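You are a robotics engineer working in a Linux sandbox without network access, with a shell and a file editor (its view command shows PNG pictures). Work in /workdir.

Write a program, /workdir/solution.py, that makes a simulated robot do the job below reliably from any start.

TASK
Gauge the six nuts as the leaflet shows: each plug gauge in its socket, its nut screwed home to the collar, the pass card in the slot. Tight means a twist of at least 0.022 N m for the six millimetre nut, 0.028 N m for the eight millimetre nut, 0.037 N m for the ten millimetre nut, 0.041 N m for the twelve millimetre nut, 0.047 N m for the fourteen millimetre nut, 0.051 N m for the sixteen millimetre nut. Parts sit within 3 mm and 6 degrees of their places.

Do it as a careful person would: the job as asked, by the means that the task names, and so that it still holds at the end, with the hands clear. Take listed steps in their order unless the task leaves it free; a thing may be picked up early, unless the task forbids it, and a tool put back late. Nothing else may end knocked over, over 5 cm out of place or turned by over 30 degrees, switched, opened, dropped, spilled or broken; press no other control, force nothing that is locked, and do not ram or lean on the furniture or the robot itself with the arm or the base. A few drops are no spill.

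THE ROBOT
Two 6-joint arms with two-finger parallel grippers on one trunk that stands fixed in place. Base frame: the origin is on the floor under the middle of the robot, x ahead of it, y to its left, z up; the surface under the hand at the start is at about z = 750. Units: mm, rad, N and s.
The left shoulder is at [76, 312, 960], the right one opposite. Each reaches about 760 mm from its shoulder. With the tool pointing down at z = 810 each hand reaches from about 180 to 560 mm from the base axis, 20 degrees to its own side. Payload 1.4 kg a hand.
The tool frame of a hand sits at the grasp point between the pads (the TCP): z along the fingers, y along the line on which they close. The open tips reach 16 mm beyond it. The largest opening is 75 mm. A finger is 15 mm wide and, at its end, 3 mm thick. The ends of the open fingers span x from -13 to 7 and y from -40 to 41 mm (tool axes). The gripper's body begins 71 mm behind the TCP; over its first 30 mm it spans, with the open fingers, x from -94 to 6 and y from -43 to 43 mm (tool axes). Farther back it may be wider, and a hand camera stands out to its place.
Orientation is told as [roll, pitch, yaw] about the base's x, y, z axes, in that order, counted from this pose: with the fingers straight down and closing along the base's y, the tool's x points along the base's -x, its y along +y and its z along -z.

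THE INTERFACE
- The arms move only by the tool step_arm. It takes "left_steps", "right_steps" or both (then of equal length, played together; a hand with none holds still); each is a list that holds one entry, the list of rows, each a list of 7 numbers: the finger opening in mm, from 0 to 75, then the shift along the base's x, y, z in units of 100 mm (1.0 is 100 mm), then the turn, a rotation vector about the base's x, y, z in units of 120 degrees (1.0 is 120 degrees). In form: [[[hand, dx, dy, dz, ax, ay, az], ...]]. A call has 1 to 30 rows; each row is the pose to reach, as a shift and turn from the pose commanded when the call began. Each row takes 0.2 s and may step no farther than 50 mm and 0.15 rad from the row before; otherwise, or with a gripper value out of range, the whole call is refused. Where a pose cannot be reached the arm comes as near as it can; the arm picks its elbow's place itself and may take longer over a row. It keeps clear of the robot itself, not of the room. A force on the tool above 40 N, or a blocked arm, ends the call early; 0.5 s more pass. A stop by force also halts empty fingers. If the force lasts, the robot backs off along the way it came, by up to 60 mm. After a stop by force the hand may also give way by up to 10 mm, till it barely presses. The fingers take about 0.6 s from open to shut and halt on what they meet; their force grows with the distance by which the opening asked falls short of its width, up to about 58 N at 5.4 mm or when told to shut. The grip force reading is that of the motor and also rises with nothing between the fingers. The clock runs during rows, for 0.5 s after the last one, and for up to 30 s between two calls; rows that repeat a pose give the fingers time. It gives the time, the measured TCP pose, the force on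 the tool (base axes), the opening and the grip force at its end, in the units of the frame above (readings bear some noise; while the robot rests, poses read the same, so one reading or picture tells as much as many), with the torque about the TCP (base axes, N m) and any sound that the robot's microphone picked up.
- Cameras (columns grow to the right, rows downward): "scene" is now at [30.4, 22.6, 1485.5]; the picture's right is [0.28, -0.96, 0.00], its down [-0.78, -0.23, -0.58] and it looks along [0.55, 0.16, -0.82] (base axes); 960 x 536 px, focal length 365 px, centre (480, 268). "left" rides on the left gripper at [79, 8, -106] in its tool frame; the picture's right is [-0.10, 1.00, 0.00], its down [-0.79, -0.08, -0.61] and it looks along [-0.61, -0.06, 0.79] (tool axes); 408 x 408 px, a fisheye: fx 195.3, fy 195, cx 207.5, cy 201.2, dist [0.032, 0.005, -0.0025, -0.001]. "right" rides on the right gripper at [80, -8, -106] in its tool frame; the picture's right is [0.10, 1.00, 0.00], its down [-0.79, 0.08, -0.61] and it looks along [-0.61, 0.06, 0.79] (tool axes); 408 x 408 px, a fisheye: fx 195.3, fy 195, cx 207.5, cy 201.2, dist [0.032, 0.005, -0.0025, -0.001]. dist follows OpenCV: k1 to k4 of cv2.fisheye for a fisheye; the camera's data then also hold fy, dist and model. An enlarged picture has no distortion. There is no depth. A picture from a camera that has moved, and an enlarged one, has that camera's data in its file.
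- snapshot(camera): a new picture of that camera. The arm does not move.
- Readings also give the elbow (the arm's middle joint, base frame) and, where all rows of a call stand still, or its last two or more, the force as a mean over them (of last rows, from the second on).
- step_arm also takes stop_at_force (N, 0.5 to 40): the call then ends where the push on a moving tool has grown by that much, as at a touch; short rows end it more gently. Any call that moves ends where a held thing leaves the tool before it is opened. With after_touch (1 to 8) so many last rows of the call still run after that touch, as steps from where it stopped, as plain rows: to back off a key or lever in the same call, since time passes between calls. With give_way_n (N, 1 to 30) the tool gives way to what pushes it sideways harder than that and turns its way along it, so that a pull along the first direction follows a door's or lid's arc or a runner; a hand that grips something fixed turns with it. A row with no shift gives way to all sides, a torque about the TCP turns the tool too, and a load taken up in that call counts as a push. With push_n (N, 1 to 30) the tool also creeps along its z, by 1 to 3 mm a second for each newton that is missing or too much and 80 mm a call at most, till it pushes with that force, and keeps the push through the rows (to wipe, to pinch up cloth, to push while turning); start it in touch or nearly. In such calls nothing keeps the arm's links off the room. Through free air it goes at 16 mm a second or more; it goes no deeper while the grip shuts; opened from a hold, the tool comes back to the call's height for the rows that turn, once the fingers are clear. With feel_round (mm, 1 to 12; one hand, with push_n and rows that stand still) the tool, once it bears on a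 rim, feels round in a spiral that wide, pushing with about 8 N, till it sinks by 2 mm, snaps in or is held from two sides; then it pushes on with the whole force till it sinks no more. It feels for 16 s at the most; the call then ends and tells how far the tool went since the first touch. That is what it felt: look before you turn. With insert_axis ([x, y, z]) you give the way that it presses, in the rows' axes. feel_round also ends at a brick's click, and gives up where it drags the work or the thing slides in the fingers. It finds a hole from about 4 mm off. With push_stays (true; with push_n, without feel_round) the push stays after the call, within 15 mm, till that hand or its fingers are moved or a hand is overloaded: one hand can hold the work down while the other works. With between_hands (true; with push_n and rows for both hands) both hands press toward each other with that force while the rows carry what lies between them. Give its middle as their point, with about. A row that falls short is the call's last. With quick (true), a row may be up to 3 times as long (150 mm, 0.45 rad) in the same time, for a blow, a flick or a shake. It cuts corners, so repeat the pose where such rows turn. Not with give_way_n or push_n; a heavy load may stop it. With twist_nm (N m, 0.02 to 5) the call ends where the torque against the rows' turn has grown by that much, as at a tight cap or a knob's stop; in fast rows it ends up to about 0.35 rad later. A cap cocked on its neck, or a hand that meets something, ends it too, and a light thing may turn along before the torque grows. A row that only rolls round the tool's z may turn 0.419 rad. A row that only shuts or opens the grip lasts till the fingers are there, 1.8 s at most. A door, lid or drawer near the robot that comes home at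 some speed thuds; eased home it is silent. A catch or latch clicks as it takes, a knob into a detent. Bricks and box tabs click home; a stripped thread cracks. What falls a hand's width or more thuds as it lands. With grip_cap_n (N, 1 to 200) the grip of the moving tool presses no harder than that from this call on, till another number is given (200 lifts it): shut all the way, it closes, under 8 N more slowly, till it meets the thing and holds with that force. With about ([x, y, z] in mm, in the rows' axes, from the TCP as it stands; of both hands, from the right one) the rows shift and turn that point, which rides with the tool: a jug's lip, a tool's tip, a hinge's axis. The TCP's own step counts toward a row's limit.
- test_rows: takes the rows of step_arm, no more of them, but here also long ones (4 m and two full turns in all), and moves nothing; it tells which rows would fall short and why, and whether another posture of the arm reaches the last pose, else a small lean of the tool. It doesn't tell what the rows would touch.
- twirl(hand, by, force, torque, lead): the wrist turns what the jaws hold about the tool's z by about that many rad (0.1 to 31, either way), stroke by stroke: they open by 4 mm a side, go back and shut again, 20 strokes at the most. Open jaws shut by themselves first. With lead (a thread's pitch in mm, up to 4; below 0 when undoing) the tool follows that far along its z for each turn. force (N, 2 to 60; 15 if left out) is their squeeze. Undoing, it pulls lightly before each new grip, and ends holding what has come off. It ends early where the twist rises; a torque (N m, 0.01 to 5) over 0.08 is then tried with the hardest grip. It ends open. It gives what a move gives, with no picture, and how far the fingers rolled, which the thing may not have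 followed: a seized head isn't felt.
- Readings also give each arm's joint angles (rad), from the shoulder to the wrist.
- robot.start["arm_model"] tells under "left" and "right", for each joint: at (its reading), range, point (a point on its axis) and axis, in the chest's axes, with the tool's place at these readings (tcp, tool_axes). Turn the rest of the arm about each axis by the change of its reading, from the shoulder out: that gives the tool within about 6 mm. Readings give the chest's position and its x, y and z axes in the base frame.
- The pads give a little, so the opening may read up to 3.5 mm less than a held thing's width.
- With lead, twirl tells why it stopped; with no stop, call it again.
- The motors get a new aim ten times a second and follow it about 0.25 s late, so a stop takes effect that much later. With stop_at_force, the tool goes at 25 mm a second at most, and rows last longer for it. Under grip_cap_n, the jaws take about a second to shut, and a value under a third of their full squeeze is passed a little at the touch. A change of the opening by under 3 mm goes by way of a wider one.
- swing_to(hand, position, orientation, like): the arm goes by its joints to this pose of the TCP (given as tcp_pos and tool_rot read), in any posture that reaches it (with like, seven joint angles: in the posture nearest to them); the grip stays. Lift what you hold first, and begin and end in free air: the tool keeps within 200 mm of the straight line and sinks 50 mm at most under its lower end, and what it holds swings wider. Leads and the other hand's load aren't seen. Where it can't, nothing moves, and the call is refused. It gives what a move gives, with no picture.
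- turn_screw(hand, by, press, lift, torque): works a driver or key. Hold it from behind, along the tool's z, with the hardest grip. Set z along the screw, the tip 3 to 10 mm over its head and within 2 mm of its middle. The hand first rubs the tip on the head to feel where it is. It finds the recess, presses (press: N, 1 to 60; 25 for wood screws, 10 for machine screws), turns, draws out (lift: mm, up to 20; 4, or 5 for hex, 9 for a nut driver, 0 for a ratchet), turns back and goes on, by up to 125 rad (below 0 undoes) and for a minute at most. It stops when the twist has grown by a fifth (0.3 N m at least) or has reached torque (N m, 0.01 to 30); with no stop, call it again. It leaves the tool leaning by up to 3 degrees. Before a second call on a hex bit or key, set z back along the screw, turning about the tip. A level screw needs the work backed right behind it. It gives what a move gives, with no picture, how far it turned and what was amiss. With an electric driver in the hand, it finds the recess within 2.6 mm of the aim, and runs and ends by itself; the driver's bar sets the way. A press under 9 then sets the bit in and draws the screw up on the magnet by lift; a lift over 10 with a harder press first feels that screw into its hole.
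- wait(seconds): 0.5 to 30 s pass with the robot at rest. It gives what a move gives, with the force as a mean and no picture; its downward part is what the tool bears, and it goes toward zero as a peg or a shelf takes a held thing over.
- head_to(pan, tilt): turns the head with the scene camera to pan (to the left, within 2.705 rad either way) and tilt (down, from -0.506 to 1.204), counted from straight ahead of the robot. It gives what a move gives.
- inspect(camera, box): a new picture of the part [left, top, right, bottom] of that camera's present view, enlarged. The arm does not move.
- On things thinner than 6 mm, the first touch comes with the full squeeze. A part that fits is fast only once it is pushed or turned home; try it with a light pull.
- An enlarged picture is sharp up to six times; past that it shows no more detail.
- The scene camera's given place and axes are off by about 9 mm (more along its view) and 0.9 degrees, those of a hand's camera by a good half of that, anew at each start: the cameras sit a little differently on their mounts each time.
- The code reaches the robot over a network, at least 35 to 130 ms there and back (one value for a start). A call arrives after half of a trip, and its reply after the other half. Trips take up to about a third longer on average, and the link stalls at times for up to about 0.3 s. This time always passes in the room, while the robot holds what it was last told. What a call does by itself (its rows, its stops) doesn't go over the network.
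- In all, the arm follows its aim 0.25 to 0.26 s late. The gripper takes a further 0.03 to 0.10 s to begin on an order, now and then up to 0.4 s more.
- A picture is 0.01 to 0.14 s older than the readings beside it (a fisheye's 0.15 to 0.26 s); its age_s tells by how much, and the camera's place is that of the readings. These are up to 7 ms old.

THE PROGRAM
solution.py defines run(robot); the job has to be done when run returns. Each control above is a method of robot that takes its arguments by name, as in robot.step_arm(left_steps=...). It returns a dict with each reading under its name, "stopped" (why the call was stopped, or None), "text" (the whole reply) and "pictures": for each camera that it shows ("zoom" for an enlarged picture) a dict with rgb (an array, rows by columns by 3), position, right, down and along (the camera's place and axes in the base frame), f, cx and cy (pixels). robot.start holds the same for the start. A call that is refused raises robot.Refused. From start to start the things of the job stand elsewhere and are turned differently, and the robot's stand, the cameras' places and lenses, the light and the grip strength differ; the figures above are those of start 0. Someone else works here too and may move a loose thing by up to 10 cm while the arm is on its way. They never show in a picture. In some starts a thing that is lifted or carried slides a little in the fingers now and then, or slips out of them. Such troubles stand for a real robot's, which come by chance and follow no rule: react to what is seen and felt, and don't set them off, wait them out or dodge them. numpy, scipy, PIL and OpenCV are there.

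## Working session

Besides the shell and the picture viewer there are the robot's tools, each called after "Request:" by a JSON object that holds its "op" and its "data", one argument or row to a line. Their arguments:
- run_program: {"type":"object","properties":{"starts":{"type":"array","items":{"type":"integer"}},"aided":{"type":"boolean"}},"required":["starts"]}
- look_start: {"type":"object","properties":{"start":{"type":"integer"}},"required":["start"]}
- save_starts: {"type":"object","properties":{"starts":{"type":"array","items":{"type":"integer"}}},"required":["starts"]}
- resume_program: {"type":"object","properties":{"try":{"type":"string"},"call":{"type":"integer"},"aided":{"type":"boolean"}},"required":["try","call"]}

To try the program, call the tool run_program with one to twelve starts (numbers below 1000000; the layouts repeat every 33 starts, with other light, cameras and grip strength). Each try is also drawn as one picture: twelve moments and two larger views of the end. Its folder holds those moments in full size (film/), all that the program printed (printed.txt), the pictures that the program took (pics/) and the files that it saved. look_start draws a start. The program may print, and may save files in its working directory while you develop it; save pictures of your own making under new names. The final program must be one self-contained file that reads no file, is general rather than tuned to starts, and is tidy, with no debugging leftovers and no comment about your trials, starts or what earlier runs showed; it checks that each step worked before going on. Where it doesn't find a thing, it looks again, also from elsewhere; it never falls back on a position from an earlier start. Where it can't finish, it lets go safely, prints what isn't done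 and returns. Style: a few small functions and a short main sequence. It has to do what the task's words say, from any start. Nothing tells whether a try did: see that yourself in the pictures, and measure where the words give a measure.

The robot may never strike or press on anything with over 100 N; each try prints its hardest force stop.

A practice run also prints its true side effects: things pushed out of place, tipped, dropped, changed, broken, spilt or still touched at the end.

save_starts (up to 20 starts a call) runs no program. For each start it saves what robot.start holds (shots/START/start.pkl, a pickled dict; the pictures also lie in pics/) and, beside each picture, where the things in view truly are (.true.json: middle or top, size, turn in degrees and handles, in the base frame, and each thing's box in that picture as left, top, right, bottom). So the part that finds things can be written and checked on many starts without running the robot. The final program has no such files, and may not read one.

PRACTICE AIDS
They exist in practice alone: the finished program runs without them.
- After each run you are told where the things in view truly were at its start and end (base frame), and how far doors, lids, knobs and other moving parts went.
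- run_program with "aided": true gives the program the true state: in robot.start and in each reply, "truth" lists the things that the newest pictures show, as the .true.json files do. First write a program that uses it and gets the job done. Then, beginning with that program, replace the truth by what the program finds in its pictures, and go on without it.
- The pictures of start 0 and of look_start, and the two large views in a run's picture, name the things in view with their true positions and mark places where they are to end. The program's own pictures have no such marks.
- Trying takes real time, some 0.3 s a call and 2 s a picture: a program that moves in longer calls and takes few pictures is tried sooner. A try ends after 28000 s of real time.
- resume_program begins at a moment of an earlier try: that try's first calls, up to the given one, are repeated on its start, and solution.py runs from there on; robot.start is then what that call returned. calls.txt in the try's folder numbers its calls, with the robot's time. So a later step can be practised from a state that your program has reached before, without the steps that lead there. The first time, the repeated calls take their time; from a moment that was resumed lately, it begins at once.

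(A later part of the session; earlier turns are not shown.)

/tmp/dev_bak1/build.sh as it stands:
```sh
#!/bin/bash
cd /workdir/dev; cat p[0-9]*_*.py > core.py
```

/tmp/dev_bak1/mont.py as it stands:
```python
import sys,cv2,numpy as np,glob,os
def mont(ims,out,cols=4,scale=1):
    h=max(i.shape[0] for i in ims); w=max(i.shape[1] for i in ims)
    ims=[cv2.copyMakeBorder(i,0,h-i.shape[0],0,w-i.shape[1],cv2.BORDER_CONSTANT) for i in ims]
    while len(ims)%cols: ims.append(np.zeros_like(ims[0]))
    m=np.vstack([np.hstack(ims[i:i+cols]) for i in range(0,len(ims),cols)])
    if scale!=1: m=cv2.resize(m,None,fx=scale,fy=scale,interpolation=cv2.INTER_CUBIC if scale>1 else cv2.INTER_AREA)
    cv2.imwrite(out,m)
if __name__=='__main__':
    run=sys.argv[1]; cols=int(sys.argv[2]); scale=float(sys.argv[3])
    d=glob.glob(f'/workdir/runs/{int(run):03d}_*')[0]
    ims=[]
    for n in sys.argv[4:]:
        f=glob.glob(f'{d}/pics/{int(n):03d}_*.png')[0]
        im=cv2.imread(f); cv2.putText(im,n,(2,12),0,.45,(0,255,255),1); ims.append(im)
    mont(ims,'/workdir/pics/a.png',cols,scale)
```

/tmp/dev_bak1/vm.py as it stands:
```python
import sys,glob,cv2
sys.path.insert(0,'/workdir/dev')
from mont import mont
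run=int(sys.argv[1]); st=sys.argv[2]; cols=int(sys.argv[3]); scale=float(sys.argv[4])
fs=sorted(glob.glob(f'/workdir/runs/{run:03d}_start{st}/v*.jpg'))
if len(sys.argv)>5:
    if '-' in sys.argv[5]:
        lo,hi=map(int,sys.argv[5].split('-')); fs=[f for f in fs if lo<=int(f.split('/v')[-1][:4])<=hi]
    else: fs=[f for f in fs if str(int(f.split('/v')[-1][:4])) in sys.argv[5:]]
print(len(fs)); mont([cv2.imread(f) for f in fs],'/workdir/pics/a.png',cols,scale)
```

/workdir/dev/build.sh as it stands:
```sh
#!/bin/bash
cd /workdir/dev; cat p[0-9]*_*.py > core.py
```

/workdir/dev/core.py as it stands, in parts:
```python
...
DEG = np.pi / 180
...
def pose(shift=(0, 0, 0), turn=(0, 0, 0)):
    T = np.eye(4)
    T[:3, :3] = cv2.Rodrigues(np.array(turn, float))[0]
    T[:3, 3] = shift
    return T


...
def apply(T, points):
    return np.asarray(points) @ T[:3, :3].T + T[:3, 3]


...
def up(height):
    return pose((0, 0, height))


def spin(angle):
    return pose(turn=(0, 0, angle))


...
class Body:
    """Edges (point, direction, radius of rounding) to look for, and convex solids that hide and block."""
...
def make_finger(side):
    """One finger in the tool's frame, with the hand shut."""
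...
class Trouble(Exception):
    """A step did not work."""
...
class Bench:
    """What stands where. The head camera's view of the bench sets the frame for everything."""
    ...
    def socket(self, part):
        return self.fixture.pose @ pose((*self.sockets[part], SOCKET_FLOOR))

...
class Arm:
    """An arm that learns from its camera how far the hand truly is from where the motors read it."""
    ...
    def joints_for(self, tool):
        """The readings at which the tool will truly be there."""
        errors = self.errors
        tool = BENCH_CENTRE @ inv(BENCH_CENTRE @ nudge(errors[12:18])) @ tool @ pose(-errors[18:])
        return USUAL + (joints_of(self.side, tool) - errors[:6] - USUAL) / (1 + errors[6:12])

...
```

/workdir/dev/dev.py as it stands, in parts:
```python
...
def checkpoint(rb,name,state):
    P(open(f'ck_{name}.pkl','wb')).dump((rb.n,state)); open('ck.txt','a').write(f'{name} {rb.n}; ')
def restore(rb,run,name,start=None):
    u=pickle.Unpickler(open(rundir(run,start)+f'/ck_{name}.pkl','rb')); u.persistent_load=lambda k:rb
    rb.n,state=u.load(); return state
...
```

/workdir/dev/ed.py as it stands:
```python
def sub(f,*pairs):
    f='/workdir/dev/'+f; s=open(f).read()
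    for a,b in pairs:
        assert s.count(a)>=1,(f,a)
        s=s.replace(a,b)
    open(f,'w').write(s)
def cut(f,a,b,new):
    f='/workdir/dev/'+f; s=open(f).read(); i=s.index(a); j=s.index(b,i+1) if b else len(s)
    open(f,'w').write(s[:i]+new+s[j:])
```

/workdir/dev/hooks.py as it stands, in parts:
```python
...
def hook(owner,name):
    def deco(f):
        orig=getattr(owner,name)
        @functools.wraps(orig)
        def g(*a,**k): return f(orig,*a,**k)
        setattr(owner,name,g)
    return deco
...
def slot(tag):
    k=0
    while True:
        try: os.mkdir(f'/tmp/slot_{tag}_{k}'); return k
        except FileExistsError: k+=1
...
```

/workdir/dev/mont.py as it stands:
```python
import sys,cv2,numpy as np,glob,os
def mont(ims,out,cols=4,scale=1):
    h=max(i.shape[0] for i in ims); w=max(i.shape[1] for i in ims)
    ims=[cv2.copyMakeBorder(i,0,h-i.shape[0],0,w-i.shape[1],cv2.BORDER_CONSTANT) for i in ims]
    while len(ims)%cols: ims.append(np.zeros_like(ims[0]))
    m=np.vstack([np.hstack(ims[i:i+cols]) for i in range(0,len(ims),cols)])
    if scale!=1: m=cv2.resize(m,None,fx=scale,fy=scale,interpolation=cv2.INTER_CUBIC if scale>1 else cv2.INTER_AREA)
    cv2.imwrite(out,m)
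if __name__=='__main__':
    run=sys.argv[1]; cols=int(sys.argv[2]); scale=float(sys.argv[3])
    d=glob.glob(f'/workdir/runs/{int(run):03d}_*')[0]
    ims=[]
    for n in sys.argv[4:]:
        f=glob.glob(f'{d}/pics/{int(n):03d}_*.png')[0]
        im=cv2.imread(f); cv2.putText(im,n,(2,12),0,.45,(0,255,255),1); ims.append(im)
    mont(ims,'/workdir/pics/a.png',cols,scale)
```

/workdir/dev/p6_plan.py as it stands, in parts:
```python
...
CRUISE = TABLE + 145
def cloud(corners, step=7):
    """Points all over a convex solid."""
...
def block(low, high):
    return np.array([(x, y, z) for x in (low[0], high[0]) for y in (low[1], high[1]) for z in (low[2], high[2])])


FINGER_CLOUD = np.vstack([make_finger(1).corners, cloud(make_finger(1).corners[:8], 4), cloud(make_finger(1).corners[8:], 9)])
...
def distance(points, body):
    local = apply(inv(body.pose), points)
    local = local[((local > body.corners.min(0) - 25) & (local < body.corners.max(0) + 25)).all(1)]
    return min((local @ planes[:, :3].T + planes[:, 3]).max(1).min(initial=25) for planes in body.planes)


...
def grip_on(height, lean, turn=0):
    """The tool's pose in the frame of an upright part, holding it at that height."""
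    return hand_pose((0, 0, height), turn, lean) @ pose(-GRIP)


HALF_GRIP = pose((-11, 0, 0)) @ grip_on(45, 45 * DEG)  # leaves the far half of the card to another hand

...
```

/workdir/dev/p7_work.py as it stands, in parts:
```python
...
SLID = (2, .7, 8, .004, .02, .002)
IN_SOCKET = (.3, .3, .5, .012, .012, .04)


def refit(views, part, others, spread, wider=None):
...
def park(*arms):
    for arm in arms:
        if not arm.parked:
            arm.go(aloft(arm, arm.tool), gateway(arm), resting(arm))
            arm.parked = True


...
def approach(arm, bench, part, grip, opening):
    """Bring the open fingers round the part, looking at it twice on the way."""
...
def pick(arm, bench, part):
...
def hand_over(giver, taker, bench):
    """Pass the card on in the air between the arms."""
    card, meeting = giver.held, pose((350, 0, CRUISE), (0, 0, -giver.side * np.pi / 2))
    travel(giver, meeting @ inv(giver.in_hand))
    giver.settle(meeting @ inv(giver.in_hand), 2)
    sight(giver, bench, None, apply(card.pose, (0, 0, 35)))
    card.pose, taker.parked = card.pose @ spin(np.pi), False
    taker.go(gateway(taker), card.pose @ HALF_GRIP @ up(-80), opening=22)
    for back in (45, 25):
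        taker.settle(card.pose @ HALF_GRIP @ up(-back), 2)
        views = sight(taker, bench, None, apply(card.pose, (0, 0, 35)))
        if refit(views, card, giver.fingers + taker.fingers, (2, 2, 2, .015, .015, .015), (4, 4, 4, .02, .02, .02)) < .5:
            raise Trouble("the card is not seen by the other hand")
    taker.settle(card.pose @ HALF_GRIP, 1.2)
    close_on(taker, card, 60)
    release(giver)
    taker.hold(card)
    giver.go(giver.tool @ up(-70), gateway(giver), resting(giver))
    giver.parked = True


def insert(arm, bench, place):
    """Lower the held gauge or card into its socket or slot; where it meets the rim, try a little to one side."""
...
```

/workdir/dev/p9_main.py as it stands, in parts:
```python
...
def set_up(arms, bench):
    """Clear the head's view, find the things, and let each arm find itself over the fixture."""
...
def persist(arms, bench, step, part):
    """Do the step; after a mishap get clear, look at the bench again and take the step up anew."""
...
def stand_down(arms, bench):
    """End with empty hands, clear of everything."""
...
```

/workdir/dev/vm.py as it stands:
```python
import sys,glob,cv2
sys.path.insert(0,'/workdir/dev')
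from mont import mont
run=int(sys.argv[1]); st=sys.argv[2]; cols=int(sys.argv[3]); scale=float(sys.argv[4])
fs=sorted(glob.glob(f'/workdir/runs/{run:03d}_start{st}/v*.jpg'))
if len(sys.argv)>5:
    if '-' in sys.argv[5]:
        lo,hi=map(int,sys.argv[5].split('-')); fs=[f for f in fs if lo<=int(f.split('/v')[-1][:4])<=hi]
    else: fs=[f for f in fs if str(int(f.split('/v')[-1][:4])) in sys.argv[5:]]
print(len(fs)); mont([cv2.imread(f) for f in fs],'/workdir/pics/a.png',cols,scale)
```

```bash
cd /workdir/dev; python3 - <<'E'
from ed import *
sub('p6_plan.py',('HALF_GRIP = pose((-11, 0, 0)) @ grip_on(45, 45 * DEG)  # leaves the far half of the card to another hand',
 '# two grips on opposite halves of the card, leaning so far that the hands stay apart\nGIVING, TAKING = (pose((-13, 0, 0)) @ grip_on(height, 53 * DEG) for height in (41, 53))'))
sub('p7_work.py',('HALF_GRIP','TAKING'))
sub('p9_main.py',('HALF_GRIP','GIVING'))
E
./build.sh; cat > /tmp/w/h3.py <<'E'
import sys; sys.path.insert(0,'/workdir/dev')
from dev import *
class RB: pass
b,A=restore(RB(),21,'picked',198)
m=pose((350,0,CRUISE),(0,0,-np.pi/2)); TL=m@GIVING; TR=m@spin(np.pi)@TAKING
palm=Body('palm',[np.zeros((0,7))],[block((-94,-55,-150),(12,55,-71))]); palm.pose=TL
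pts=apply(TR,cloud(block((-94,-55,-150),(12,55,-71)),3))
print([apply(T,(-94,0,-71)).round(1) for T in (TL,TR)], A[0].joints_for(TL),A[1].joints_for(TR),A[1].joints_for(TR@up(-80)),A[0].joints_for(TL@up(-70)))
f=make_finger(1); f.pose=TL@pose((0,2,0))
print(distance(apply(TR@pose((0,-2,0)),FINGER_CLOUD*(1,-1,1)),f))
E
python3 /tmp/w/h3.py
cat > /workdir/solution.py <<'E'
import sys; sys.path.insert(0,'/workdir/dev')
from hooks import *
@session
def run(rb):
    bench, arms = Bench(rb), [Arm(rb, "left"), Arm(rb, "right")]
    core.set_up(arms,bench); left,right=arms; card=bench.card
    core.park(right); core.approach(left,bench,card,GIVING,14); core.pick(left,bench,card)
    checkpoint(rb,'picked',(bench,arms))
    core.hand_over(left,right,bench)
    core.persist(arms,bench,core.seat_card,card)
    core.stand_down(arms,bench)
E
cat /workdir/runs/021_start198/printed.txt | head -30; cat t_lay.py; python3 t_lay.py
```

```text
[array([ 350. ,   18.1, 1058.8]), array([ 350. ,  -18.1, 1070.8])] [-0.5   0.19  1.95  0.46 -0.81 -0.83] [0.53 0.17 1.92 0.47 0.79 0.76] [0.36 0.07 1.82 0.83 0.87 0.97] [-0.34  0.09  1.88  0.78 -0.88 -1.02]
10.79747225079504
EXC 178 Trouble('the pass card was not gripped squarely')
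calls 178 real 269
from dev import *
class RB: pass
for st in range(66,78):
    b,arms=restore(RB(),11,'survey',st); F=b.fixture.pose
    f=lambda T:vec(T)[[0,1,5]].round(0)
    print(st,'fix',f(F),'holder',f(b.holder.pose),(b.holder.pose-F)[:2,3].round(0),'tray',f(b.tray.pose),(b.tray.pose-F)[:2,3].round(0))
66 fix [487.   1. -90.] holder [425. 206. -70.] [-63. 205.] tray [ 483. -278.   92.] [  -4. -279.]
67 fix [ 496. -144.  -91.] holder [396.  29. -76.] [-100.  173.] tray [ 408. -414.  115.] [ -88. -270.]
68 fix [ 482. -102.  -90.] holder [474. 136. -87.] [ -8. 238.] tray [ 367. -342.  103.] [-115. -240.]
69 fix [ 439. -140.  -90.] holder [435. 132. -76.] [ -4. 272.] tray [ 371. -417.  -77.] [ -68. -277.]
70 fix [434. -74. -90.] holder [446. 182. -91.] [ 12. 256.] tray [ 390. -336.  -98.] [ -44. -262.]
71 fix [537. -56. -90.] holder [462. 124. -68.] [-75. 180.] tray [ 511. -306.   80.] [ -25. -249.]
72 fix [ 543. -150.  -91.] holder [ 485.   77. -102.] [-57. 227.] tray [ 509. -417. -127.] [ -33. -267.]
73 fix [499. -38. -90.] holder [407. 154. -87.] [-92. 192.] tray [ 467. -277.   86.] [ -33. -239.]
74 fix [536. -85. -90.] holder [454. 138. -74.] [-82. 223.] tray [ 480. -338.   81.] [ -56. -253.]
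75 fix [544.   8. -90.] holder [ 544.  222. -120.] [  0. 215.] tray [ 485. -222. -100.] [ -59. -230.]
76 fix [ 537. -151.  -90.] holder [ 443.   67. -105.] [-94. 218.] tray [ 529. -395.   79.] [  -9. -244.]
77 fix [ 484. -109.  -90.] holder [ 419.  154. -101.] [-65. 262.] tray [ 479. -389.  124.] [  -5. -280.]
```

Request:
{"op": "run_program", "data": {
  "starts": [231,232,233,236,238,239],
  "aided": true
}}

```text
start 231: the program ran to its end; ended at 158 s after 106 calls; force stops 0; side effects: none; picture: runs/022_start231/film.png
truly, at the start (base frame, mm): white plug gauge middle [509.0, 216.0, 793.0], turned -70.0 degrees; yellow plug gauge middle [406.0, 179.0, 794.0], turned -70.0 degrees; red plug gauge middle [458.0, 198.0, 795.0], turned -70.0 degrees; green plug gauge middle [490.0, 269.0, 795.0], turned -70.0 degrees; blue plug gauge middle [387.0, 232.0, 796.0], turned -70.0 degrees; purple plug gauge middle [438.0, 250.0, 796.0], turned -70.0 degrees; green pass card middle [347.0, 188.0, 787.0], turned -70.0 degrees; six millimetre nut middle [450.0, -294.0, 762.0], turned 41.0 degrees; eight millimetre nut middle [506.0, -230.0, 765.0], turned -105.0 degrees; ten millimetre nut middle [539.0, -240.0, 768.0], turned -87.0 degrees; twelve millimetre nut middle [429.0, -245.0, 771.0], turned -87.0 degrees; fourteen millimetre nut middle [494.0, -279.0, 774.0], turned -77.0 degrees; sixteen millimetre nut middle [541.0, -292.0, 777.0], turned -87.0 degrees; small open cardboard box middle [503.0, -543.0, 867.0], turned 90.0 degrees; first off tray middle [485.0, -269.0, 758.0], turned -87.0 degrees; wooden gauge holder middle [425.0, 215.0, 763.0], turned -70.0 degrees
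truly, at the end (base frame, mm): white plug gauge middle [509.0, 216.0, 793.0], turned -70.0 degrees; yellow plug gauge middle [406.0, 179.0, 794.0], turned -70.0 degrees; red plug gauge middle [458.0, 198.0, 795.0], turned -70.0 degrees; green plug gauge middle [490.0, 269.0, 795.0], turned -70.0 degrees; blue plug gauge middle [387.0, 232.0, 796.0], turned -70.0 degrees; purple plug gauge middle [438.0, 250.0, 796.0], turned -70.0 degrees; green pass card middle [496.0, -72.0, 788.0], turned -90.0 degrees; six millimetre nut middle [450.0, -294.0, 762.0], turned 41.0 degrees; eight millimetre nut middle [506.0, -230.0, 765.0], turned -105.0 degrees; ten millimetre nut middle [539.0, -240.0, 768.0], turned -87.0 degrees; twelve millimetre nut middle [429.0, -245.0, 771.0], turned -87.0 degrees; fourteen millimetre nut middle [494.0, -279.0, 774.0], turned -77.0 degrees; sixteen millimetre nut middle [541.0, -292.0, 777.0], turned -87.0 degrees; small open cardboard box middle [503.0, -543.0, 867.0], turned 90.0 degrees; wooden gauge holder middle [424.0, 215.0, 763.0], turned -70.0 degrees; first off tray middle [485.0, -269.0, 758.0], turned -87.0 degrees
calls 106 real 258

start 232: the program ran to its end; ended at 171 s after 118 calls; force stops 0; side effects: none; picture: runs/022_start232/film.png
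truly, at the start (base frame, mm): white plug gauge middle [471.0, 25.0, 793.0], turned -75.0 degrees; yellow plug gauge middle [365.0, -3.0, 794.0], turned -75.0 degrees; red plug gauge middle [418.0, 11.0, 795.0], turned -75.0 degrees; green plug gauge middle [457.0, 80.0, 795.0], turned -75.0 degrees; blue plug gauge middle [350.0, 51.0, 796.0], turned -75.0 degrees; purple plug gauge middle [404.0, 65.0, 796.0], turned -75.0 degrees; green pass card middle [307.0, 11.0, 787.0], turned -75.0 degrees; six millimetre nut middle [356.0, -481.0, 762.0], turned -135.0 degrees; eight millimetre nut middle [403.0, -368.0, 765.0], turned -177.0 degrees; ten millimetre nut middle [452.0, -361.0, 768.0], turned 85.0 degrees; twelve millimetre nut middle [342.0, -411.0, 771.0], turned -64.0 degrees; fourteen millimetre nut middle [414.0, -434.0, 774.0], turned -64.0 degrees; sixteen millimetre nut middle [460.0, -409.0, 777.0], turned 33.0 degrees; first off tray middle [403.0, -410.0, 758.0], turned -64.0 degrees; wooden gauge holder middle [387.0, 32.0, 763.0], turned -75.0 degrees
truly, at the end (base frame, mm): white plug gauge middle [471.0, 25.0, 793.0], turned -75.0 degrees; yellow plug gauge middle [365.0, -3.0, 794.0], turned -75.0 degrees; red plug gauge middle [418.0, 11.0, 795.0], turned -75.0 degrees; green plug gauge middle [457.0, 80.0, 795.0], turned -75.0 degrees; blue plug gauge middle [350.0, 51.0, 796.0], turned -75.0 degrees; purple plug gauge middle [404.0, 66.0, 796.0], turned -75.0 degrees; green pass card middle [496.0, -222.0, 788.0], turned -90.0 degrees; six millimetre nut middle [356.0, -481.0, 762.0], turned -135.0 degrees; eight millimetre nut middle [403.0, -368.0, 765.0], turned -177.0 degrees; ten millimetre nut middle [452.0, -361.0, 768.0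], turned 85.0 degrees; twelve millimetre nut middle [342.0, -411.0, 771.0], turned -64.0 degrees; fourteen millimetre nut middle [414.0, -434.0, 774.0], turned -64.0 degrees; sixteen millimetre nut middle [460.0, -409.0, 777.0], turned 33.0 degrees; first off tray middle [403.0, -410.0, 758.0], turned -64.0 degrees; small open cardboard box middle [503.0, -693.0, 867.0], turned 90.0 degrees
calls 118 real 290

start 233: the program ran to its end; ended at 110 s after 69 calls; force stops 0; side effects: fo card is still touched; picture: runs/022_start233/film.png
truly, at the start (base frame, mm): white plug gauge middle [561.0, 125.0, 793.0], turned -87.0 degrees; yellow plug gauge middle [451.0, 119.0, 794.0], turned -87.0 degrees; red plug gauge middle [506.0, 122.0, 795.0], turned -87.0 degrees; green plug gauge middle [558.0, 181.0, 795.0], turned -87.0 degrees; blue plug gauge middle [448.0, 175.0, 796.0], turned -87.0 degrees; purple plug gauge middle [503.0, 178.0, 796.0], turned -87.0 degrees; green pass card middle [398.0, 144.0, 787.0], turned -87.0 degrees; six millimetre nut middle [317.0, -388.0, 762.0], turned 162.0 degrees; eight millimetre nut middle [392.0, -322.0, 765.0], turned 109.0 degrees; ten millimetre nut middle [442.0, -298.0, 768.0], turned 38.0 degrees; twelve millimetre nut middle [323.0, -339.0, 771.0], turned 149.0 degrees; fourteen millimetre nut middle [352.0, -378.0, 774.0], turned -95.0 degrees; sixteen millimetre nut middle [434.0, -343.0, 777.0], turned -77.0 degrees; first off tray middle [374.0, -330.0, 758.0], turned -77.0 degrees; wooden gauge holder middle [480.0, 148.0, 763.0], turned -87.0 degrees; leaflet middle [717.0, -179.0, 883.0], turned -90.0 degrees
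truly, at the end (base frame, mm): white plug gauge middle [561.0, 125.0, 793.0], turned -87.0 degrees; yellow plug gauge middle [451.0, 119.0, 794.0], turned -87.0 degrees; red plug gauge middle [506.0, 122.0, 795.0], turned -87.0 degrees; green plug gauge middle [558.0, 181.0, 795.0], turned -87.0 degrees; blue plug gauge middle [448.0, 175.0, 796.0], turned -87.0 degrees; purple plug gauge middle [503.0, 178.0, 796.0], turned -87.0 degrees; green pass card middle [347.0, 12.0, 917.0], turned -90.0 degrees; six millimetre nut middle [317.0, -388.0, 762.0], turned 162.0 degrees; eight millimetre nut middle [392.0, -322.0, 765.0], turned 109.0 degrees; ten millimetre nut middle [442.0, -298.0, 768.0], turned 38.0 degrees; twelve millimetre nut middle [323.0, -339.0, 771.0], turned 149.0 degrees; fourteen millimetre nut middle [352.0, -378.0, 774.0], turned -95.0 degrees; sixteen millimetre nut middle [434.0, -343.0, 777.0], turned -77.0 degrees; wooden gauge holder middle [480.0, 148.0, 763.0], turned -87.0 degrees; first off tray middle [374.0, -330.0, 758.0], turned -77.0 degrees; leaflet middle [717.0, -179.0, 883.0], turned -90.0 degrees
EXC 69 Trouble('the pass card was not gripped squarely')
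calls 69 real 193

start 236: the program ran to its end; ended at 151 s after 104 calls; force stops 0; side effects: none; picture: runs/022_start236/film.png
truly, at the start (base frame, mm): white plug gauge middle [547.0, 145.0, 793.0], turned -67.0 degrees; yellow plug gauge middle [445.0, 103.0, 794.0], turned -67.0 degrees; red plug gauge middle [496.0, 124.0, 795.0], turned -67.0 degrees; green plug gauge middle [525.0, 197.0, 795.0], turned -67.0 degrees; blue plug gauge middle [424.0, 154.0, 796.0], turned -67.0 degrees; purple plug gauge middle [474.0, 176.0, 796.0], turned -67.0 degrees; green pass card middle [387.0, 108.0, 787.0], turned -67.0 degrees; six millimetre nut middle [455.0, -305.0, 762.0], turned -100.0 degrees; eight millimetre nut middle [503.0, -270.0, 765.0], turned -98.0 degrees; ten millimetre nut middle [533.0, -267.0, 768.0], turned -9.0 degrees; twelve millimetre nut middle [450.0, -251.0, 771.0], turned 27.0 degrees; fourteen millimetre nut middle [509.0, -315.0, 774.0], turned -100.0 degrees; sixteen millimetre nut middle [563.0, -324.0, 777.0], turned -100.0 degrees; small open cardboard box middle [553.0, -593.0, 867.0], turned 90.0 degrees; first off tray middle [514.0, -289.0, 758.0], turned -100.0 degrees; wooden gauge holder middle [462.0, 140.0, 763.0], turned -67.0 degrees
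truly, at the end (base frame, mm): white plug gauge middle [547.0, 145.0, 793.0], turned -67.0 degrees; yellow plug gauge middle [445.0, 103.0, 794.0], turned -67.0 degrees; red plug gauge middle [496.0, 124.0, 795.0], turned -67.0 degrees; green plug gauge middle [525.0, 197.0, 795.0], turned -67.0 degrees; blue plug gauge middle [424.0, 155.0, 796.0], turned -67.0 degrees; purple plug gauge middle [474.0, 176.0, 796.0], turned -67.0 degrees; green pass card middle [546.0, -122.0, 788.0], turned -90.0 degrees; six millimetre nut middle [455.0, -305.0, 762.0], turned -100.0 degrees; eight millimetre nut middle [503.0, -270.0, 765.0], turned -98.0 degrees; ten millimetre nut middle [533.0, -267.0, 768.0], turned -9.0 degrees; twelve millimetre nut middle [450.0, -251.0, 771.0], turned 27.0 degrees; fourteen millimetre nut middle [509.0, -315.0, 774.0], turned -100.0 degrees; sixteen millimetre nut middle [563.0, -324.0, 777.0], turned -100.0 degrees; small open cardboard box middle [553.0, -593.0, 867.0], turned 90.0 degrees; first off tray middle [514.0, -289.0, 758.0], turned -100.0 degrees
calls 104 real 258

start 238: the program ran to its end; ended at 170 s after 117 calls; force stops 0; side effects: none; picture: runs/022_start238/film.png
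truly, at the start (base frame, mm): white plug gauge middle [478.0, 129.0, 793.0], turned -87.0 degrees; yellow plug gauge middle [369.0, 123.0, 794.0], turned -87.0 degrees; red plug gauge middle [424.0, 126.0, 795.0], turned -87.0 degrees; green plug gauge middle [476.0, 185.0, 795.0], turned -87.0 degrees; blue plug gauge middle [366.0, 179.0, 796.0], turned -87.0 degrees; purple plug gauge middle [421.0, 182.0, 796.0], turned -87.0 degrees; green pass card middle [315.0, 149.0, 787.0], turned -87.0 degrees; six millimetre nut middle [375.0, -290.0, 762.0], turned 27.0 degrees; eight millimetre nut middle [479.0, -262.0, 765.0], turned -92.0 degrees; ten millimetre nut middle [511.0, -256.0, 768.0], turned -95.0 degrees; twelve millimetre nut middle [415.0, -232.0, 771.0], turned -69.0 degrees; fourteen millimetre nut middle [413.0, -290.0, 774.0], turned -94.0 degrees; sixteen millimetre nut middle [506.0, -308.0, 777.0], turned -95.0 degrees; wooden gauge holder middle [397.0, 153.0, 763.0], turned -87.0 degrees; first off tray middle [454.0, -278.0, 758.0], turned -95.0 degrees; leaflet middle [711.0, 15.0, 883.0], turned -92.0 degrees
truly, at the end (base frame, mm): white plug gauge middle [478.0, 129.0, 793.0], turned -87.0 degrees; yellow plug gauge middle [369.0, 123.0, 794.0], turned -87.0 degrees; red plug gauge middle [424.0, 126.0, 795.0], turned -87.0 degrees; green plug gauge middle [476.0, 185.0, 795.0], turned -87.0 degrees; blue plug gauge middle [366.0, 179.0, 796.0], turned -87.0 degrees; purple plug gauge middle [421.0, 182.0, 796.0], turned -87.0 degrees; green pass card middle [496.0, -122.0, 788.0], turned -90.0 degrees; six millimetre nut middle [375.0, -290.0, 762.0], turned 27.0 degrees; eight millimetre nut middle [479.0, -262.0, 765.0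], turned -92.0 degrees; ten millimetre nut middle [511.0, -256.0, 768.0], turned -95.0 degrees; twelve millimetre nut middle [415.0, -232.0, 771.0], turned -69.0 degrees; fourteen millimetre nut middle [413.0, -290.0, 774.0], turned -94.0 degrees; sixteen millimetre nut middle [506.0, -308.0, 777.0], turned -95.0 degrees; small open cardboard box middle [503.0, -593.0, 867.0], turned 90.0 degrees; first off tray middle [454.0, -278.0, 758.0], turned -95.0 degrees
calls 117 real 284

start 239: the program ran to its end; ended at 165 s after 114 calls; force stops 0; side effects: none; picture: runs/022_start239/film.png
truly, at the start (base frame, mm): white plug gauge middle [541.0, 129.0, 793.0], turned -74.0 degrees; yellow plug gauge middle [436.0, 98.0, 794.0], turned -74.0 degrees; red plug gauge middle [488.0, 114.0, 795.0], turned -74.0 degrees; green plug gauge middle [526.0, 183.0, 795.0], turned -74.0 degrees; blue plug gauge middle [420.0, 152.0, 796.0], turned -74.0 degrees; purple plug gauge middle [473.0, 167.0, 796.0], turned -74.0 degrees; green pass card middle [378.0, 111.0, 787.0], turned -74.0 degrees; six millimetre nut middle [424.0, -338.0, 762.0], turned -22.0 degrees; eight millimetre nut middle [463.0, -311.0, 765.0], turned -179.0 degrees; ten millimetre nut middle [527.0, -313.0, 768.0], turned -81.0 degrees; twelve millimetre nut middle [431.0, -309.0, 771.0], turned -99.0 degrees; fourteen millimetre nut middle [422.0, -374.0, 774.0], turned -102.0 degrees; sixteen millimetre nut middle [545.0, -379.0, 777.0], turned -134.0 degrees; first off tray middle [481.0, -343.0, 758.0], turned -99.0 degrees; small open cardboard box middle [553.0, -643.0, 867.0], turned 90.0 degrees; wooden gauge holder middle [457.0, 134.0, 763.0], turned -74.0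 degrees
truly, at the end (base frame, mm): white plug gauge middle [541.0, 129.0, 793.0], turned -74.0 degrees; yellow plug gauge middle [436.0, 98.0, 794.0], turned -74.0 degrees; red plug gauge middle [488.0, 114.0, 795.0], turned -74.0 degrees; green plug gauge middle [526.0, 183.0, 795.0], turned -74.0 degrees; blue plug gauge middle [420.0, 152.0, 796.0], turned -74.0 degrees; purple plug gauge middle [473.0, 167.0, 796.0], turned -74.0 degrees; green pass card middle [546.0, -172.0, 788.0], turned -90.0 degrees; six millimetre nut middle [424.0, -338.0, 762.0], turned -22.0 degrees; eight millimetre nut middle [463.0, -311.0, 765.0], turned -179.0 degrees; ten millimetre nut middle [527.0, -313.0, 768.0], turned -81.0 degrees; twelve millimetre nut middle [431.0, -309.0, 771.0], turned -99.0 degrees; fourteen millimetre nut middle [422.0, -374.0, 774.0], turned -102.0 degrees; sixteen millimetre nut middle [545.0, -379.0, 777.0], turned -134.0 degrees; first off tray middle [481.0, -343.0, 758.0], turned -99.0 degrees; small open cardboard box middle [553.0, -643.0, 867.0], turned 90.0 degrees
calls 114 real 271
```

```bash
cd /workdir; tail -32 runs/022_start233/dbg.txt; for s in 231 232 236 238 239; do echo $s; grep -A8 "sight l None" runs/022_start$s/dbg.txt | head -3;  grep -A12 "sight r None" runs/022_start$s/dbg.txt | head -16; done; python3 dev/vm.py 22 233 3 0.6 48-70
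```

```text
31     refit pass card q0.89 [0.3 -0.1 0.0 -0.3 -0.1 0.6] at [399.0 138.6 787.0] true [398.0, 144.0, 787.0] yaw -87.0 tilt 0
32   settle 1 [1.0 0.2 1.3 0.2 -0.4 0.2] trim [0.0 0.0 0.0 0.0 0.0 0.0]
36   sight l holder [-1.0 -1.0 0.1 0.1 0.1 0.1] q0.98 n177
36     refit pass card q0.84 [0.6 0.0 0.0 0.1 0.8 0.1] at [399.0 137.6 787.0] true [398.0, 144.0, 787.0] yaw -87.0 tilt 0
39   settle 2 [0.3 -0.4 -0.3 -0.1 0.2 0.1] trim [2.4 3.2 1.5 -5.4 1.7 2.9]
40   grip (0, 60) gap 3.0 [0.2 0.0 0.1 0.0 -0.1 -0.1]
44   rise 35 [-0.4 0.2 -0.5 0.1 0.2 -0.0] gap 3.0
47   settle 2 [0.2 0.5 0.9 -0.1 -0.2 0.2] trim [-1.6 1.6 -2.5 2.8 3.5 0.6]
50     refit pass card q0.89 [1.4 -0.6 -5.1 -0.5 -2.2 -0.1] at [349.5 -1.4 921.8] true [348.0, 9.0, 920.0] yaw -90.0 tilt 4
50   sight l None [0.0 -0.1 0.2 0.1 -0.0 0.0] None
54   settle 2 [0.0 -0.3 -1.2 -0.1 0.1 -0.1] trim [2.0 3.3 3.2 -7.1 -5.0 -4.4]
57   sight r None [0.0 0.1 -0.0 -0.0 0.0 -0.0] None
57     refit pass card q0.96 [15.1 3.2 -5.7 -0.4 -1.2 1.5] at [346.3 13.7 915.5] true [347.0, 9.0, 919.0] yaw -90.0 tilt 4
58   settle 1 [1.5 -0.6 0.1 -0.0 -0.2 -0.3] trim [2.0 3.3 3.2 -7.1 -5.0 -4.4]
61   sight r None [0.0 -0.0 0.0 0.0 -0.0 0.0] None
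61     refit pass card q0.98 [-2.4 0.1 1.3 -0.2 0.4 1.1] at [346.3 11.2 916.9] true [347.0, 9.0, 919.0] yaw -90.0 tilt 4
68   settle 7 [1.2 0.4 -0.3 0.2 0.0 -0.3] trim [5.7 0.7 4.1 -1.8 0.8 -2.0]
69   grip (0, 60) gap 10.5 [0.2 -0.2 -0.1 -0.1 -0.1 0.0]
69 Traceback (most recent call last):
  File "/workdir/dev/hooks.py", line 67, in run
    try: main(rb)
         ~~~~^^^^
  File "solution.py", line 9, in run
    core.hand_over(left,right,bench)
    ~~~~~~~~~~~~~~^^^^^^^^^^^^^^^^^^
  File "/workdir/dev/core.py", line 1050, in hand_over
    close_on(taker, card, 60)
    ~~~~~~~~^^^^^^^^^^^^^^^^^
  File "/workdir/dev/core.py", line 1016, in close_on
    raise Trouble(f"the {part.name} was not gripped squarely")
core.Trouble: the pass card was not gripped squarely

231
46   sight l None [-0.0 -0.1 0.1 0.1 0.0 0.1] None
50   settle 2 [-0.4 -0.3 -1.5 -0.1 0.4 -0.1] trim [-0.7 9.9 -0.2 -3.2 -1.2 2.3]
53   sight r None [-0.0 0.0 0.0 0.0 0.0 0.0] None
53   sight r None [-0.0 0.0 0.0 0.0 0.0 0.0] None
53     refit pass card q0.88 [-1.7 -1.1 0.9 -0.5 0.7 -0.1] at [350.9 -1.2 926.4] true [351.0, 9.0, 924.0] yaw -89.0 tilt 0
54   settle 1 [-0.3 -0.4 -1.7 0.1 0.1 -0.1] trim [-0.7 9.9 -0.2 -3.2 -1.2 2.3]
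57   sight r None [-0.0 0.1 -0.0 0.0 -0.0 0.0] None
57     refit pass card q1.00 [1.3 0.2 -2.5 0.1 -1.2 0.4] at [350.8 0.3 923.9] true [351.0, 9.0, 924.0] yaw -89.0 tilt 0
61   settle 4 [0.4 -0.6 -0.6 -0.0 0.1 -0.1] trim [3.3 -8.9 7.3 -7.1 -1.2 -5.3]
62   grip (0, 60) gap 2.9 [-0.4 -0.2 0.5 0.2 -0.3 -0.0]
64   grip (14,) gap 14.2 [0.7 -0.2 0.1 0.0 0.1 0.1]
70     refit pass card q0.85 [4.2 1.2 0.6 -0.0 -0.7 0.0] at [494.3 -71.5 927.9] true [494.0, -67.0, 928.0] yaw -90.0 tilt 1
70   sight r fixture [0.4 -1.0 1.0 -0.3 0.0 0.3] q0.94 n518
72   settle 2 [-1.4 0.1 -0.9 -0.3 0.1 0.2] trim [1.2 7.0 -3.0 -3.1 1.3 6.9]
75     refit pass card q0.95 [-0.0 -0.1 -0.2 0.1 0.0 0.1] at [494.6 -79.2 826.6] true [494.0, -74.0, 827.0] yaw -90.0 tilt 2
75   sight r fixture [-0.2 0.3 -1.1 0.0 0.0 -0.0] q0.88 n664
76   settle 1 [0.6 -0.2 0.8 -0.2 -0.1 0.2] trim [1.2 7.0 -3.0 -3.1 1.3 6.9]
88   lower 12 [-0.7 1.3 0.2 0.4 0.2 -0.0] lag [0.8 -0.8 -2.6]
90   grip (14,) gap 13.9 [0.2 0.0 -0.8 0.0 -0.0 -0.1]
232
53   sight l None [-0.1 0.0 -0.1 -0.0 -0.0 0.0] None
57   settle 2 [-0.2 -0.4 -1.6 -0.0 0.1 0.1] trim [2.6 -1.6 11.5 -12.3 -1.2 -8.9]
60   sight r None [0.0 0.0 0.0 0.0 -0.0 0.0] None
60   sight r None [0.0 0.0 0.0 0.0 -0.0 0.0] None
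60     refit pass card q0.98 [8.5 -1.9 3.2 -0.8 -0.2 0.4] at [352.6 7.7 929.9] true [342.0, 7.0, 927.0] yaw -91.0 tilt 1
62   settle 2 [-0.6 -0.6 -1.2 0.2 0.0 -0.1] trim [2.6 1.6 2.9 -8.1 -5.3 -5.3]
65   sight r None [0.0 -0.0 0.0 0.0 -0.0 0.0] None
65     refit pass card q0.95 [-0.3 0.1 0.2 -0.2 0.2 0.6] at [352.6 7.3 930.2] true [342.0, 7.0, 927.0] yaw -91.0 tilt 1
67   settle 2 [0.9 -0.3 -0.2 -0.1 -0.1 -0.1] trim [2.1 3.1 -1.2 -8.7 -4.2 -5.9]
68   grip (0, 60) gap 3.1 [-0.9 0.2 0.0 0.0 0.3 0.1]
70   grip (14,) gap 14.0 [0.2 0.0 0.7 0.1 -0.2 -0.2]
76     refit pass card q0.98 [0.1 -1.1 0.3 -0.1 -0.1 0.1] at [508.1 -224.8 924.9] true [499.0, -223.0, 926.0] yaw -90.0 tilt 1
76   sight r fixture [0.5 -0.0 1.9 -1.5 0.1 0.4] q0.95 n557
83   settle 7 [-0.0 0.7 -0.9 0.1 0.0 -0.1] trim [1.3 -5.8 8.1 -9.2 1.8 -4.0]
86     refit pass card q0.94 [0.0 -0.1 -0.3 -0.1 -0.1 0.0] at [506.7 -225.3 825.9] true [497.0, -223.0, 826.0] yaw -91.0 tilt 0
86   sight r fixture [-0.2 -0.6 0.2 -0.1 0.0 0.2] q0.92 n643
87   settle 1 [-0.0 1.1 0.1 0.2 -0.0 0.1] trim [1.3 -5.8 8.1 -9.2 1.8 -4.0]
100   lower 13 [0.1 1.6 -0.3 0.4 -0.0 0.5] lag [-0.1 -0.4 -4.1]
102   grip (14,) gap 14.0 [0.1 0.3 0.0 0.1 0.0 0.1]
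236
48   sight l None [0.0 0.0 -0.0 0.0 -0.0 0.0] None
52   settle 2 [0.2 -0.3 -0.2 0.2 0.0 0.1] trim [1.2 4.0 1.3 -0.7 -4.2 -2.4]
55   sight r None [-0.0 0.1 0.0 0.0 -0.0 0.0] None
55   sight r None [-0.0 0.1 0.0 0.0 -0.0 0.0] None
55     refit pass card q0.96 [2.4 1.9 -3.5 0.5 0.1 1.8] at [349.4 3.5 923.0] true [347.0, 7.0, 925.0] yaw -89.0 tilt 1
56   settle 1 [-0.6 0.2 -1.4 0.1 0.1 -0.3] trim [1.2 4.0 1.3 -0.7 -4.2 -2.4]
59   sight r None [0.0 0.0 0.0 -0.0 0.0 0.0] None
59     refit pass card q0.93 [0.3 0.2 0.1 -0.7 0.2 1.2] at [349.3 3.8 923.1] true [347.0, 7.0, 925.0] yaw -89.0 tilt 1
60   settle 1 [0.2 0.1 0.0 0.1 -0.0 -0.2] trim [1.2 4.0 1.3 -0.7 -4.2 -2.4]
61   grip (0, 60) gap 3.1 [-0.2 -0.1 -0.2 -0.3 0.4 -0.5]
63   grip (14,) gap 14.3 [0.1 -0.1 0.1 0.0 -0.1 -0.1]
70     refit pass card q0.91 [0.1 -0.1 0.8 -0.1 -0.0 0.0] at [548.9 -129.4 924.8] true [546.0, -124.0, 925.0] yaw -90.0 tilt 1
70   sight r fixture [0.3 -0.1 -1.5 0.7 -0.5 0.1] q0.97 n557
71   settle 1 [-0.8 -0.9 1.1 -0.3 -0.0 -0.3] trim [1.2 4.0 1.3 -0.7 -4.2 -2.4]
74     refit pass card q0.93 [0.1 -0.3 -0.2 0.0 -0.2 0.0] at [548.9 -130.4 828.7] true [546.0, -125.0, 829.0] yaw -90.0 tilt 0
74   sight r fixture [-0.3 -0.4 -1.0 0.1 0.0 -0.1] q0.91 n655
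75   settle 1 [-0.4 -0.8 -0.2 -0.1 0.0 -0.4] trim [1.2 4.0 1.3 -0.7 -4.2 -2.4]
86   lower 11 [0.2 0.9 0.0 0.5 -0.2 0.2] lag [-0.8 -0.4 -3.9]
88   grip (14,) gap 13.9 [-0.7 -0.0 -1.3 0.0 0.1 0.1]
238
50   sight l None [-0.0 -0.1 -0.0 -0.0 -0.0 0.0] None
55   settle 3 [0.1 -0.3 -1.6 -0.2 0.4 0.0] trim [-0.6 4.9 -4.5 4.4 1.3 3.6]
58   sight r None [-0.1 0.0 -0.1 -0.0 0.0 0.0] None
58   sight r None [-0.1 0.0 -0.1 -0.0 0.0 0.0] None
58     refit pass card q0.94 [8.2 3.3 -0.8 0.6 1.1 2.4] at [347.6 8.5 923.6] true [341.0, 6.0, 923.0] yaw -89.0 tilt 0
59   settle 1 [0.8 -0.9 -1.4 -0.1 0.1 -0.0] trim [-0.6 4.9 -4.5 4.4 1.3 3.6]
62   sight r None [-0.1 0.2 0.2 0.0 0.0 -0.1] None
62     refit pass card q0.88 [-0.5 -0.2 0.2 -0.4 0.6 -2.0] at [347.9 7.9 923.8] true [341.0, 6.0, 923.0] yaw -89.0 tilt 0
66   settle 4 [0.9 -0.1 0.4 -0.1 0.0 -0.0] trim [-1.7 2.5 -8.4 8.2 1.6 -0.4]
67   grip (0, 60) gap 3.2 [-1.9 -0.4 -0.1 -0.1 0.5 0.2]
69   grip (14,) gap 14.2 [-0.2 -0.5 -0.4 -0.2 0.0 -0.0]
75     refit pass card q0.73 [0.0 -0.9 -0.0 0.1 -0.0 0.1] at [503.6 -130.6 927.2] true [497.0, -128.0, 928.0] yaw -91.0 tilt 2
75   sight r fixture [1.9 -0.5 -2.3 0.3 0.3 -0.4] q0.97 n548
79   settle 4 [-0.9 -0.0 -1.8 -0.0 0.3 -0.2] trim [1.9 -6.7 0.8 -3.0 -0.5 -2.9]
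82     refit pass card q0.95 [0.0 -0.4 0.5 -0.1 -0.1 -0.0] at [503.7 -127.1 825.5] true [497.0, -124.0, 826.0] yaw -91.0 tilt 2
82   sight r fixture [0.2 -1.2 0.3 0.1 0.0 -0.1] q0.91 n639
85   settle 3 [0.3 0.2 -0.6 0.1 -0.2 -0.0] trim [-0.7 -4.0 7.0 -10.3 1.5 -1.6]
99   lower 14 [0.1 0.9 -0.1 0.1 0.1 -0.4] lag [-1.0 -1.3 -9.1]
101   grip (14,) gap 14.2 [-1.2 -0.5 -1.4 -0.2 0.4 -0.2]
239
49   sight l None [0.0 0.0 0.0 -0.0 -0.0 0.0] None
54   settle 3 [0.0 0.0 -0.8 -0.3 0.3 0.2] trim [-2.6 -0.6 -1.0 4.5 -0.1 3.7]
57   sight r None [0.0 -0.1 -0.0 0.0 0.0 -0.0] None
57   sight r None [0.0 -0.1 -0.0 0.0 0.0 -0.0] None
57     refit pass card q0.94 [2.0 1.3 -1.1 -0.2 -0.1 -0.4] at [349.1 3.1 925.9] true [346.0, 6.0, 926.0] yaw -90.0 tilt 1
59   settle 2 [0.1 -0.9 0.2 -0.1 -0.1 -0.1] trim [2.4 3.5 -2.2 0.0 -5.4 -0.4]
62   sight r None [0.0 0.0 0.0 -0.0 0.0 -0.0] None
62     refit pass card q0.88 [0.3 -0.2 -0.0 -0.0 0.0 -0.1] at [349.3 3.4 925.9] true [346.0, 6.0, 926.0] yaw -90.0 tilt 1
64   settle 2 [0.1 0.0 0.7 0.1 0.1 -0.0] trim [1.3 6.0 1.5 -6.4 -6.5 -0.4]
65   grip (0, 60) gap 3.1 [-0.4 -0.5 -0.8 -0.3 0.0 -0.0]
67   grip (14,) gap 13.9 [0.1 0.0 -0.0 0.0 -0.0 0.1]
73     refit pass card q0.89 [-0.1 -0.2 -0.7 -0.1 -0.0 -0.0] at [552.8 -174.4 920.6] true [548.0, -173.0, 922.0] yaw -90.0 tilt 5
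73   sight r fixture [0.1 0.7 0.9 -0.3 -0.2 0.3] q0.94 n563
74   settle 1 [0.6 0.6 -1.4 -0.6 -0.2 -0.1] trim [1.3 6.0 1.5 -6.4 -6.5 -0.4]
77     refit pass card q0.67 [0.1 0.3 0.6 0.0 -0.1 -0.0] at [551.5 -175.0 826.8] true [546.0, -174.0, 828.0] yaw -90.0 tilt 1
77   sight r fixture [-0.0 0.2 -1.1 0.1 -0.0 -0.0] q0.91 n644
82   settle 5 [-0.4 0.8 -0.2 0.1 -0.2 0.1] trim [3.2 -6.7 -2.0 3.4 4.2 0.8]
96   lower 14 [0.5 0.7 -1.2 0.1 0.1 0.1] lag [-0.9 -0.0 -3.9]
98   grip (14,) gap 13.9 [-0.2 -0.0 -0.0 -0.0 -0.0 0.0]
6
```

View /workdir/pics/a.png

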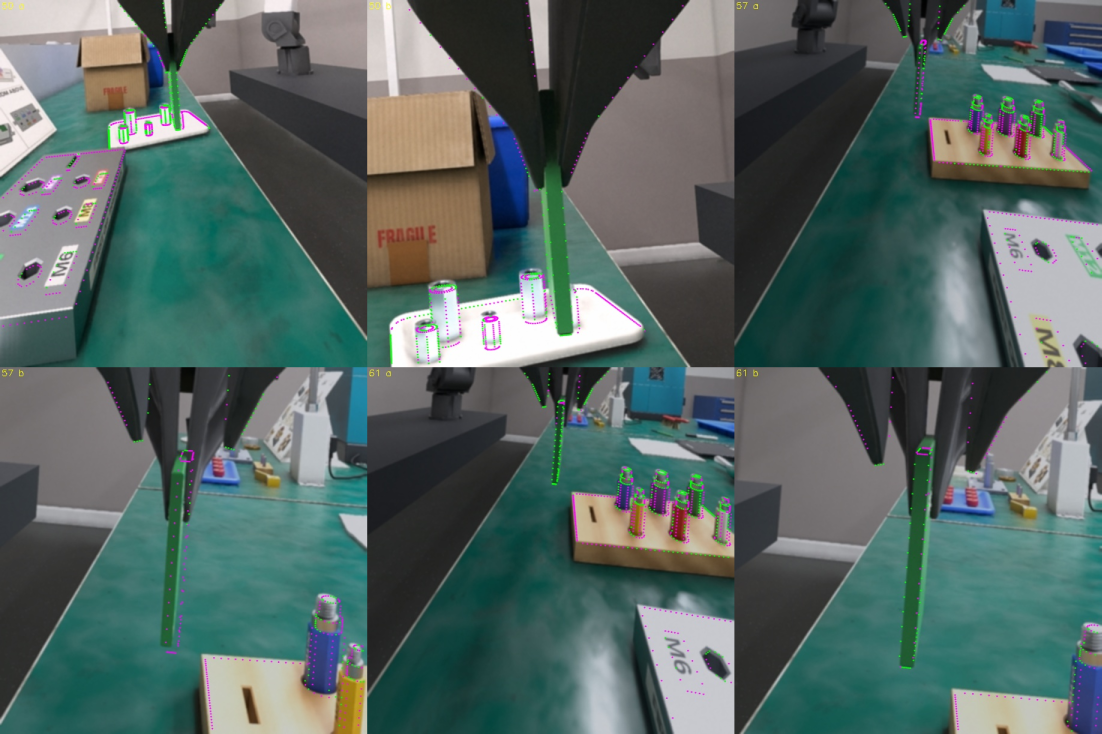

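```bash
cd /workdir/dev; python3 - <<'E'
from ed import *
sub('p6_plan.py',('GIVING, TAKING = (pose((-13, 0, 0)) @ grip_on(height, 53 * DEG) for height in (41, 53))',
 'GIVING, TAKING = (pose((-aside, 0, 0)) @ grip_on(height, 53 * DEG) for aside, height in ((13, 41), (11, 53)))'))
sub('p7_work.py',('(2, 2, 2, .015, .015, .015), (4, 4, 4, .02, .02, .02)) < .5','EDGE_ON, EDGE_ON) < .5'),
 ('IN_SOCKET = (.3, .3, .5, .012, .012, .04)\n','IN_SOCKET = (.3, .3, .5, .012, .012, .04)\nEDGE_ON = (0, 3, 3, .015, .01, .015)\n'))
E
./build.sh
cat > /workdir/solution.py <<'E'
import sys; sys.path.insert(0,'/workdir/dev')
from hooks import *
@session
def run(rb):
    bench, arms = Bench(rb), [Arm(rb, "left"), Arm(rb, "right")]
    core.set_up(arms,bench); left,right=arms; card=bench.card
    @hook(core,'ease')
    def _(o,arm,part,grip,places,*a,**k):
        m,p=o(arm,part,grip,places,*a,**k)
        at_slot=norm((places[0]-bench.socket(card))[:3,3])<5
        return (-10 if at_slot==(arm is left) else m),p
    fails=[1] if slot('h23')%2 else []
    @hook(core,'close_on')
    def _(o,arm,*a):
        o(arm,*a)
        if arm is right and fails: fails.pop(); raise Trouble('forced')
    core.persist(arms,bench,core.seat_card,card)
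    core.stand_down(arms,bench)
E
```

```text
(no output)
```

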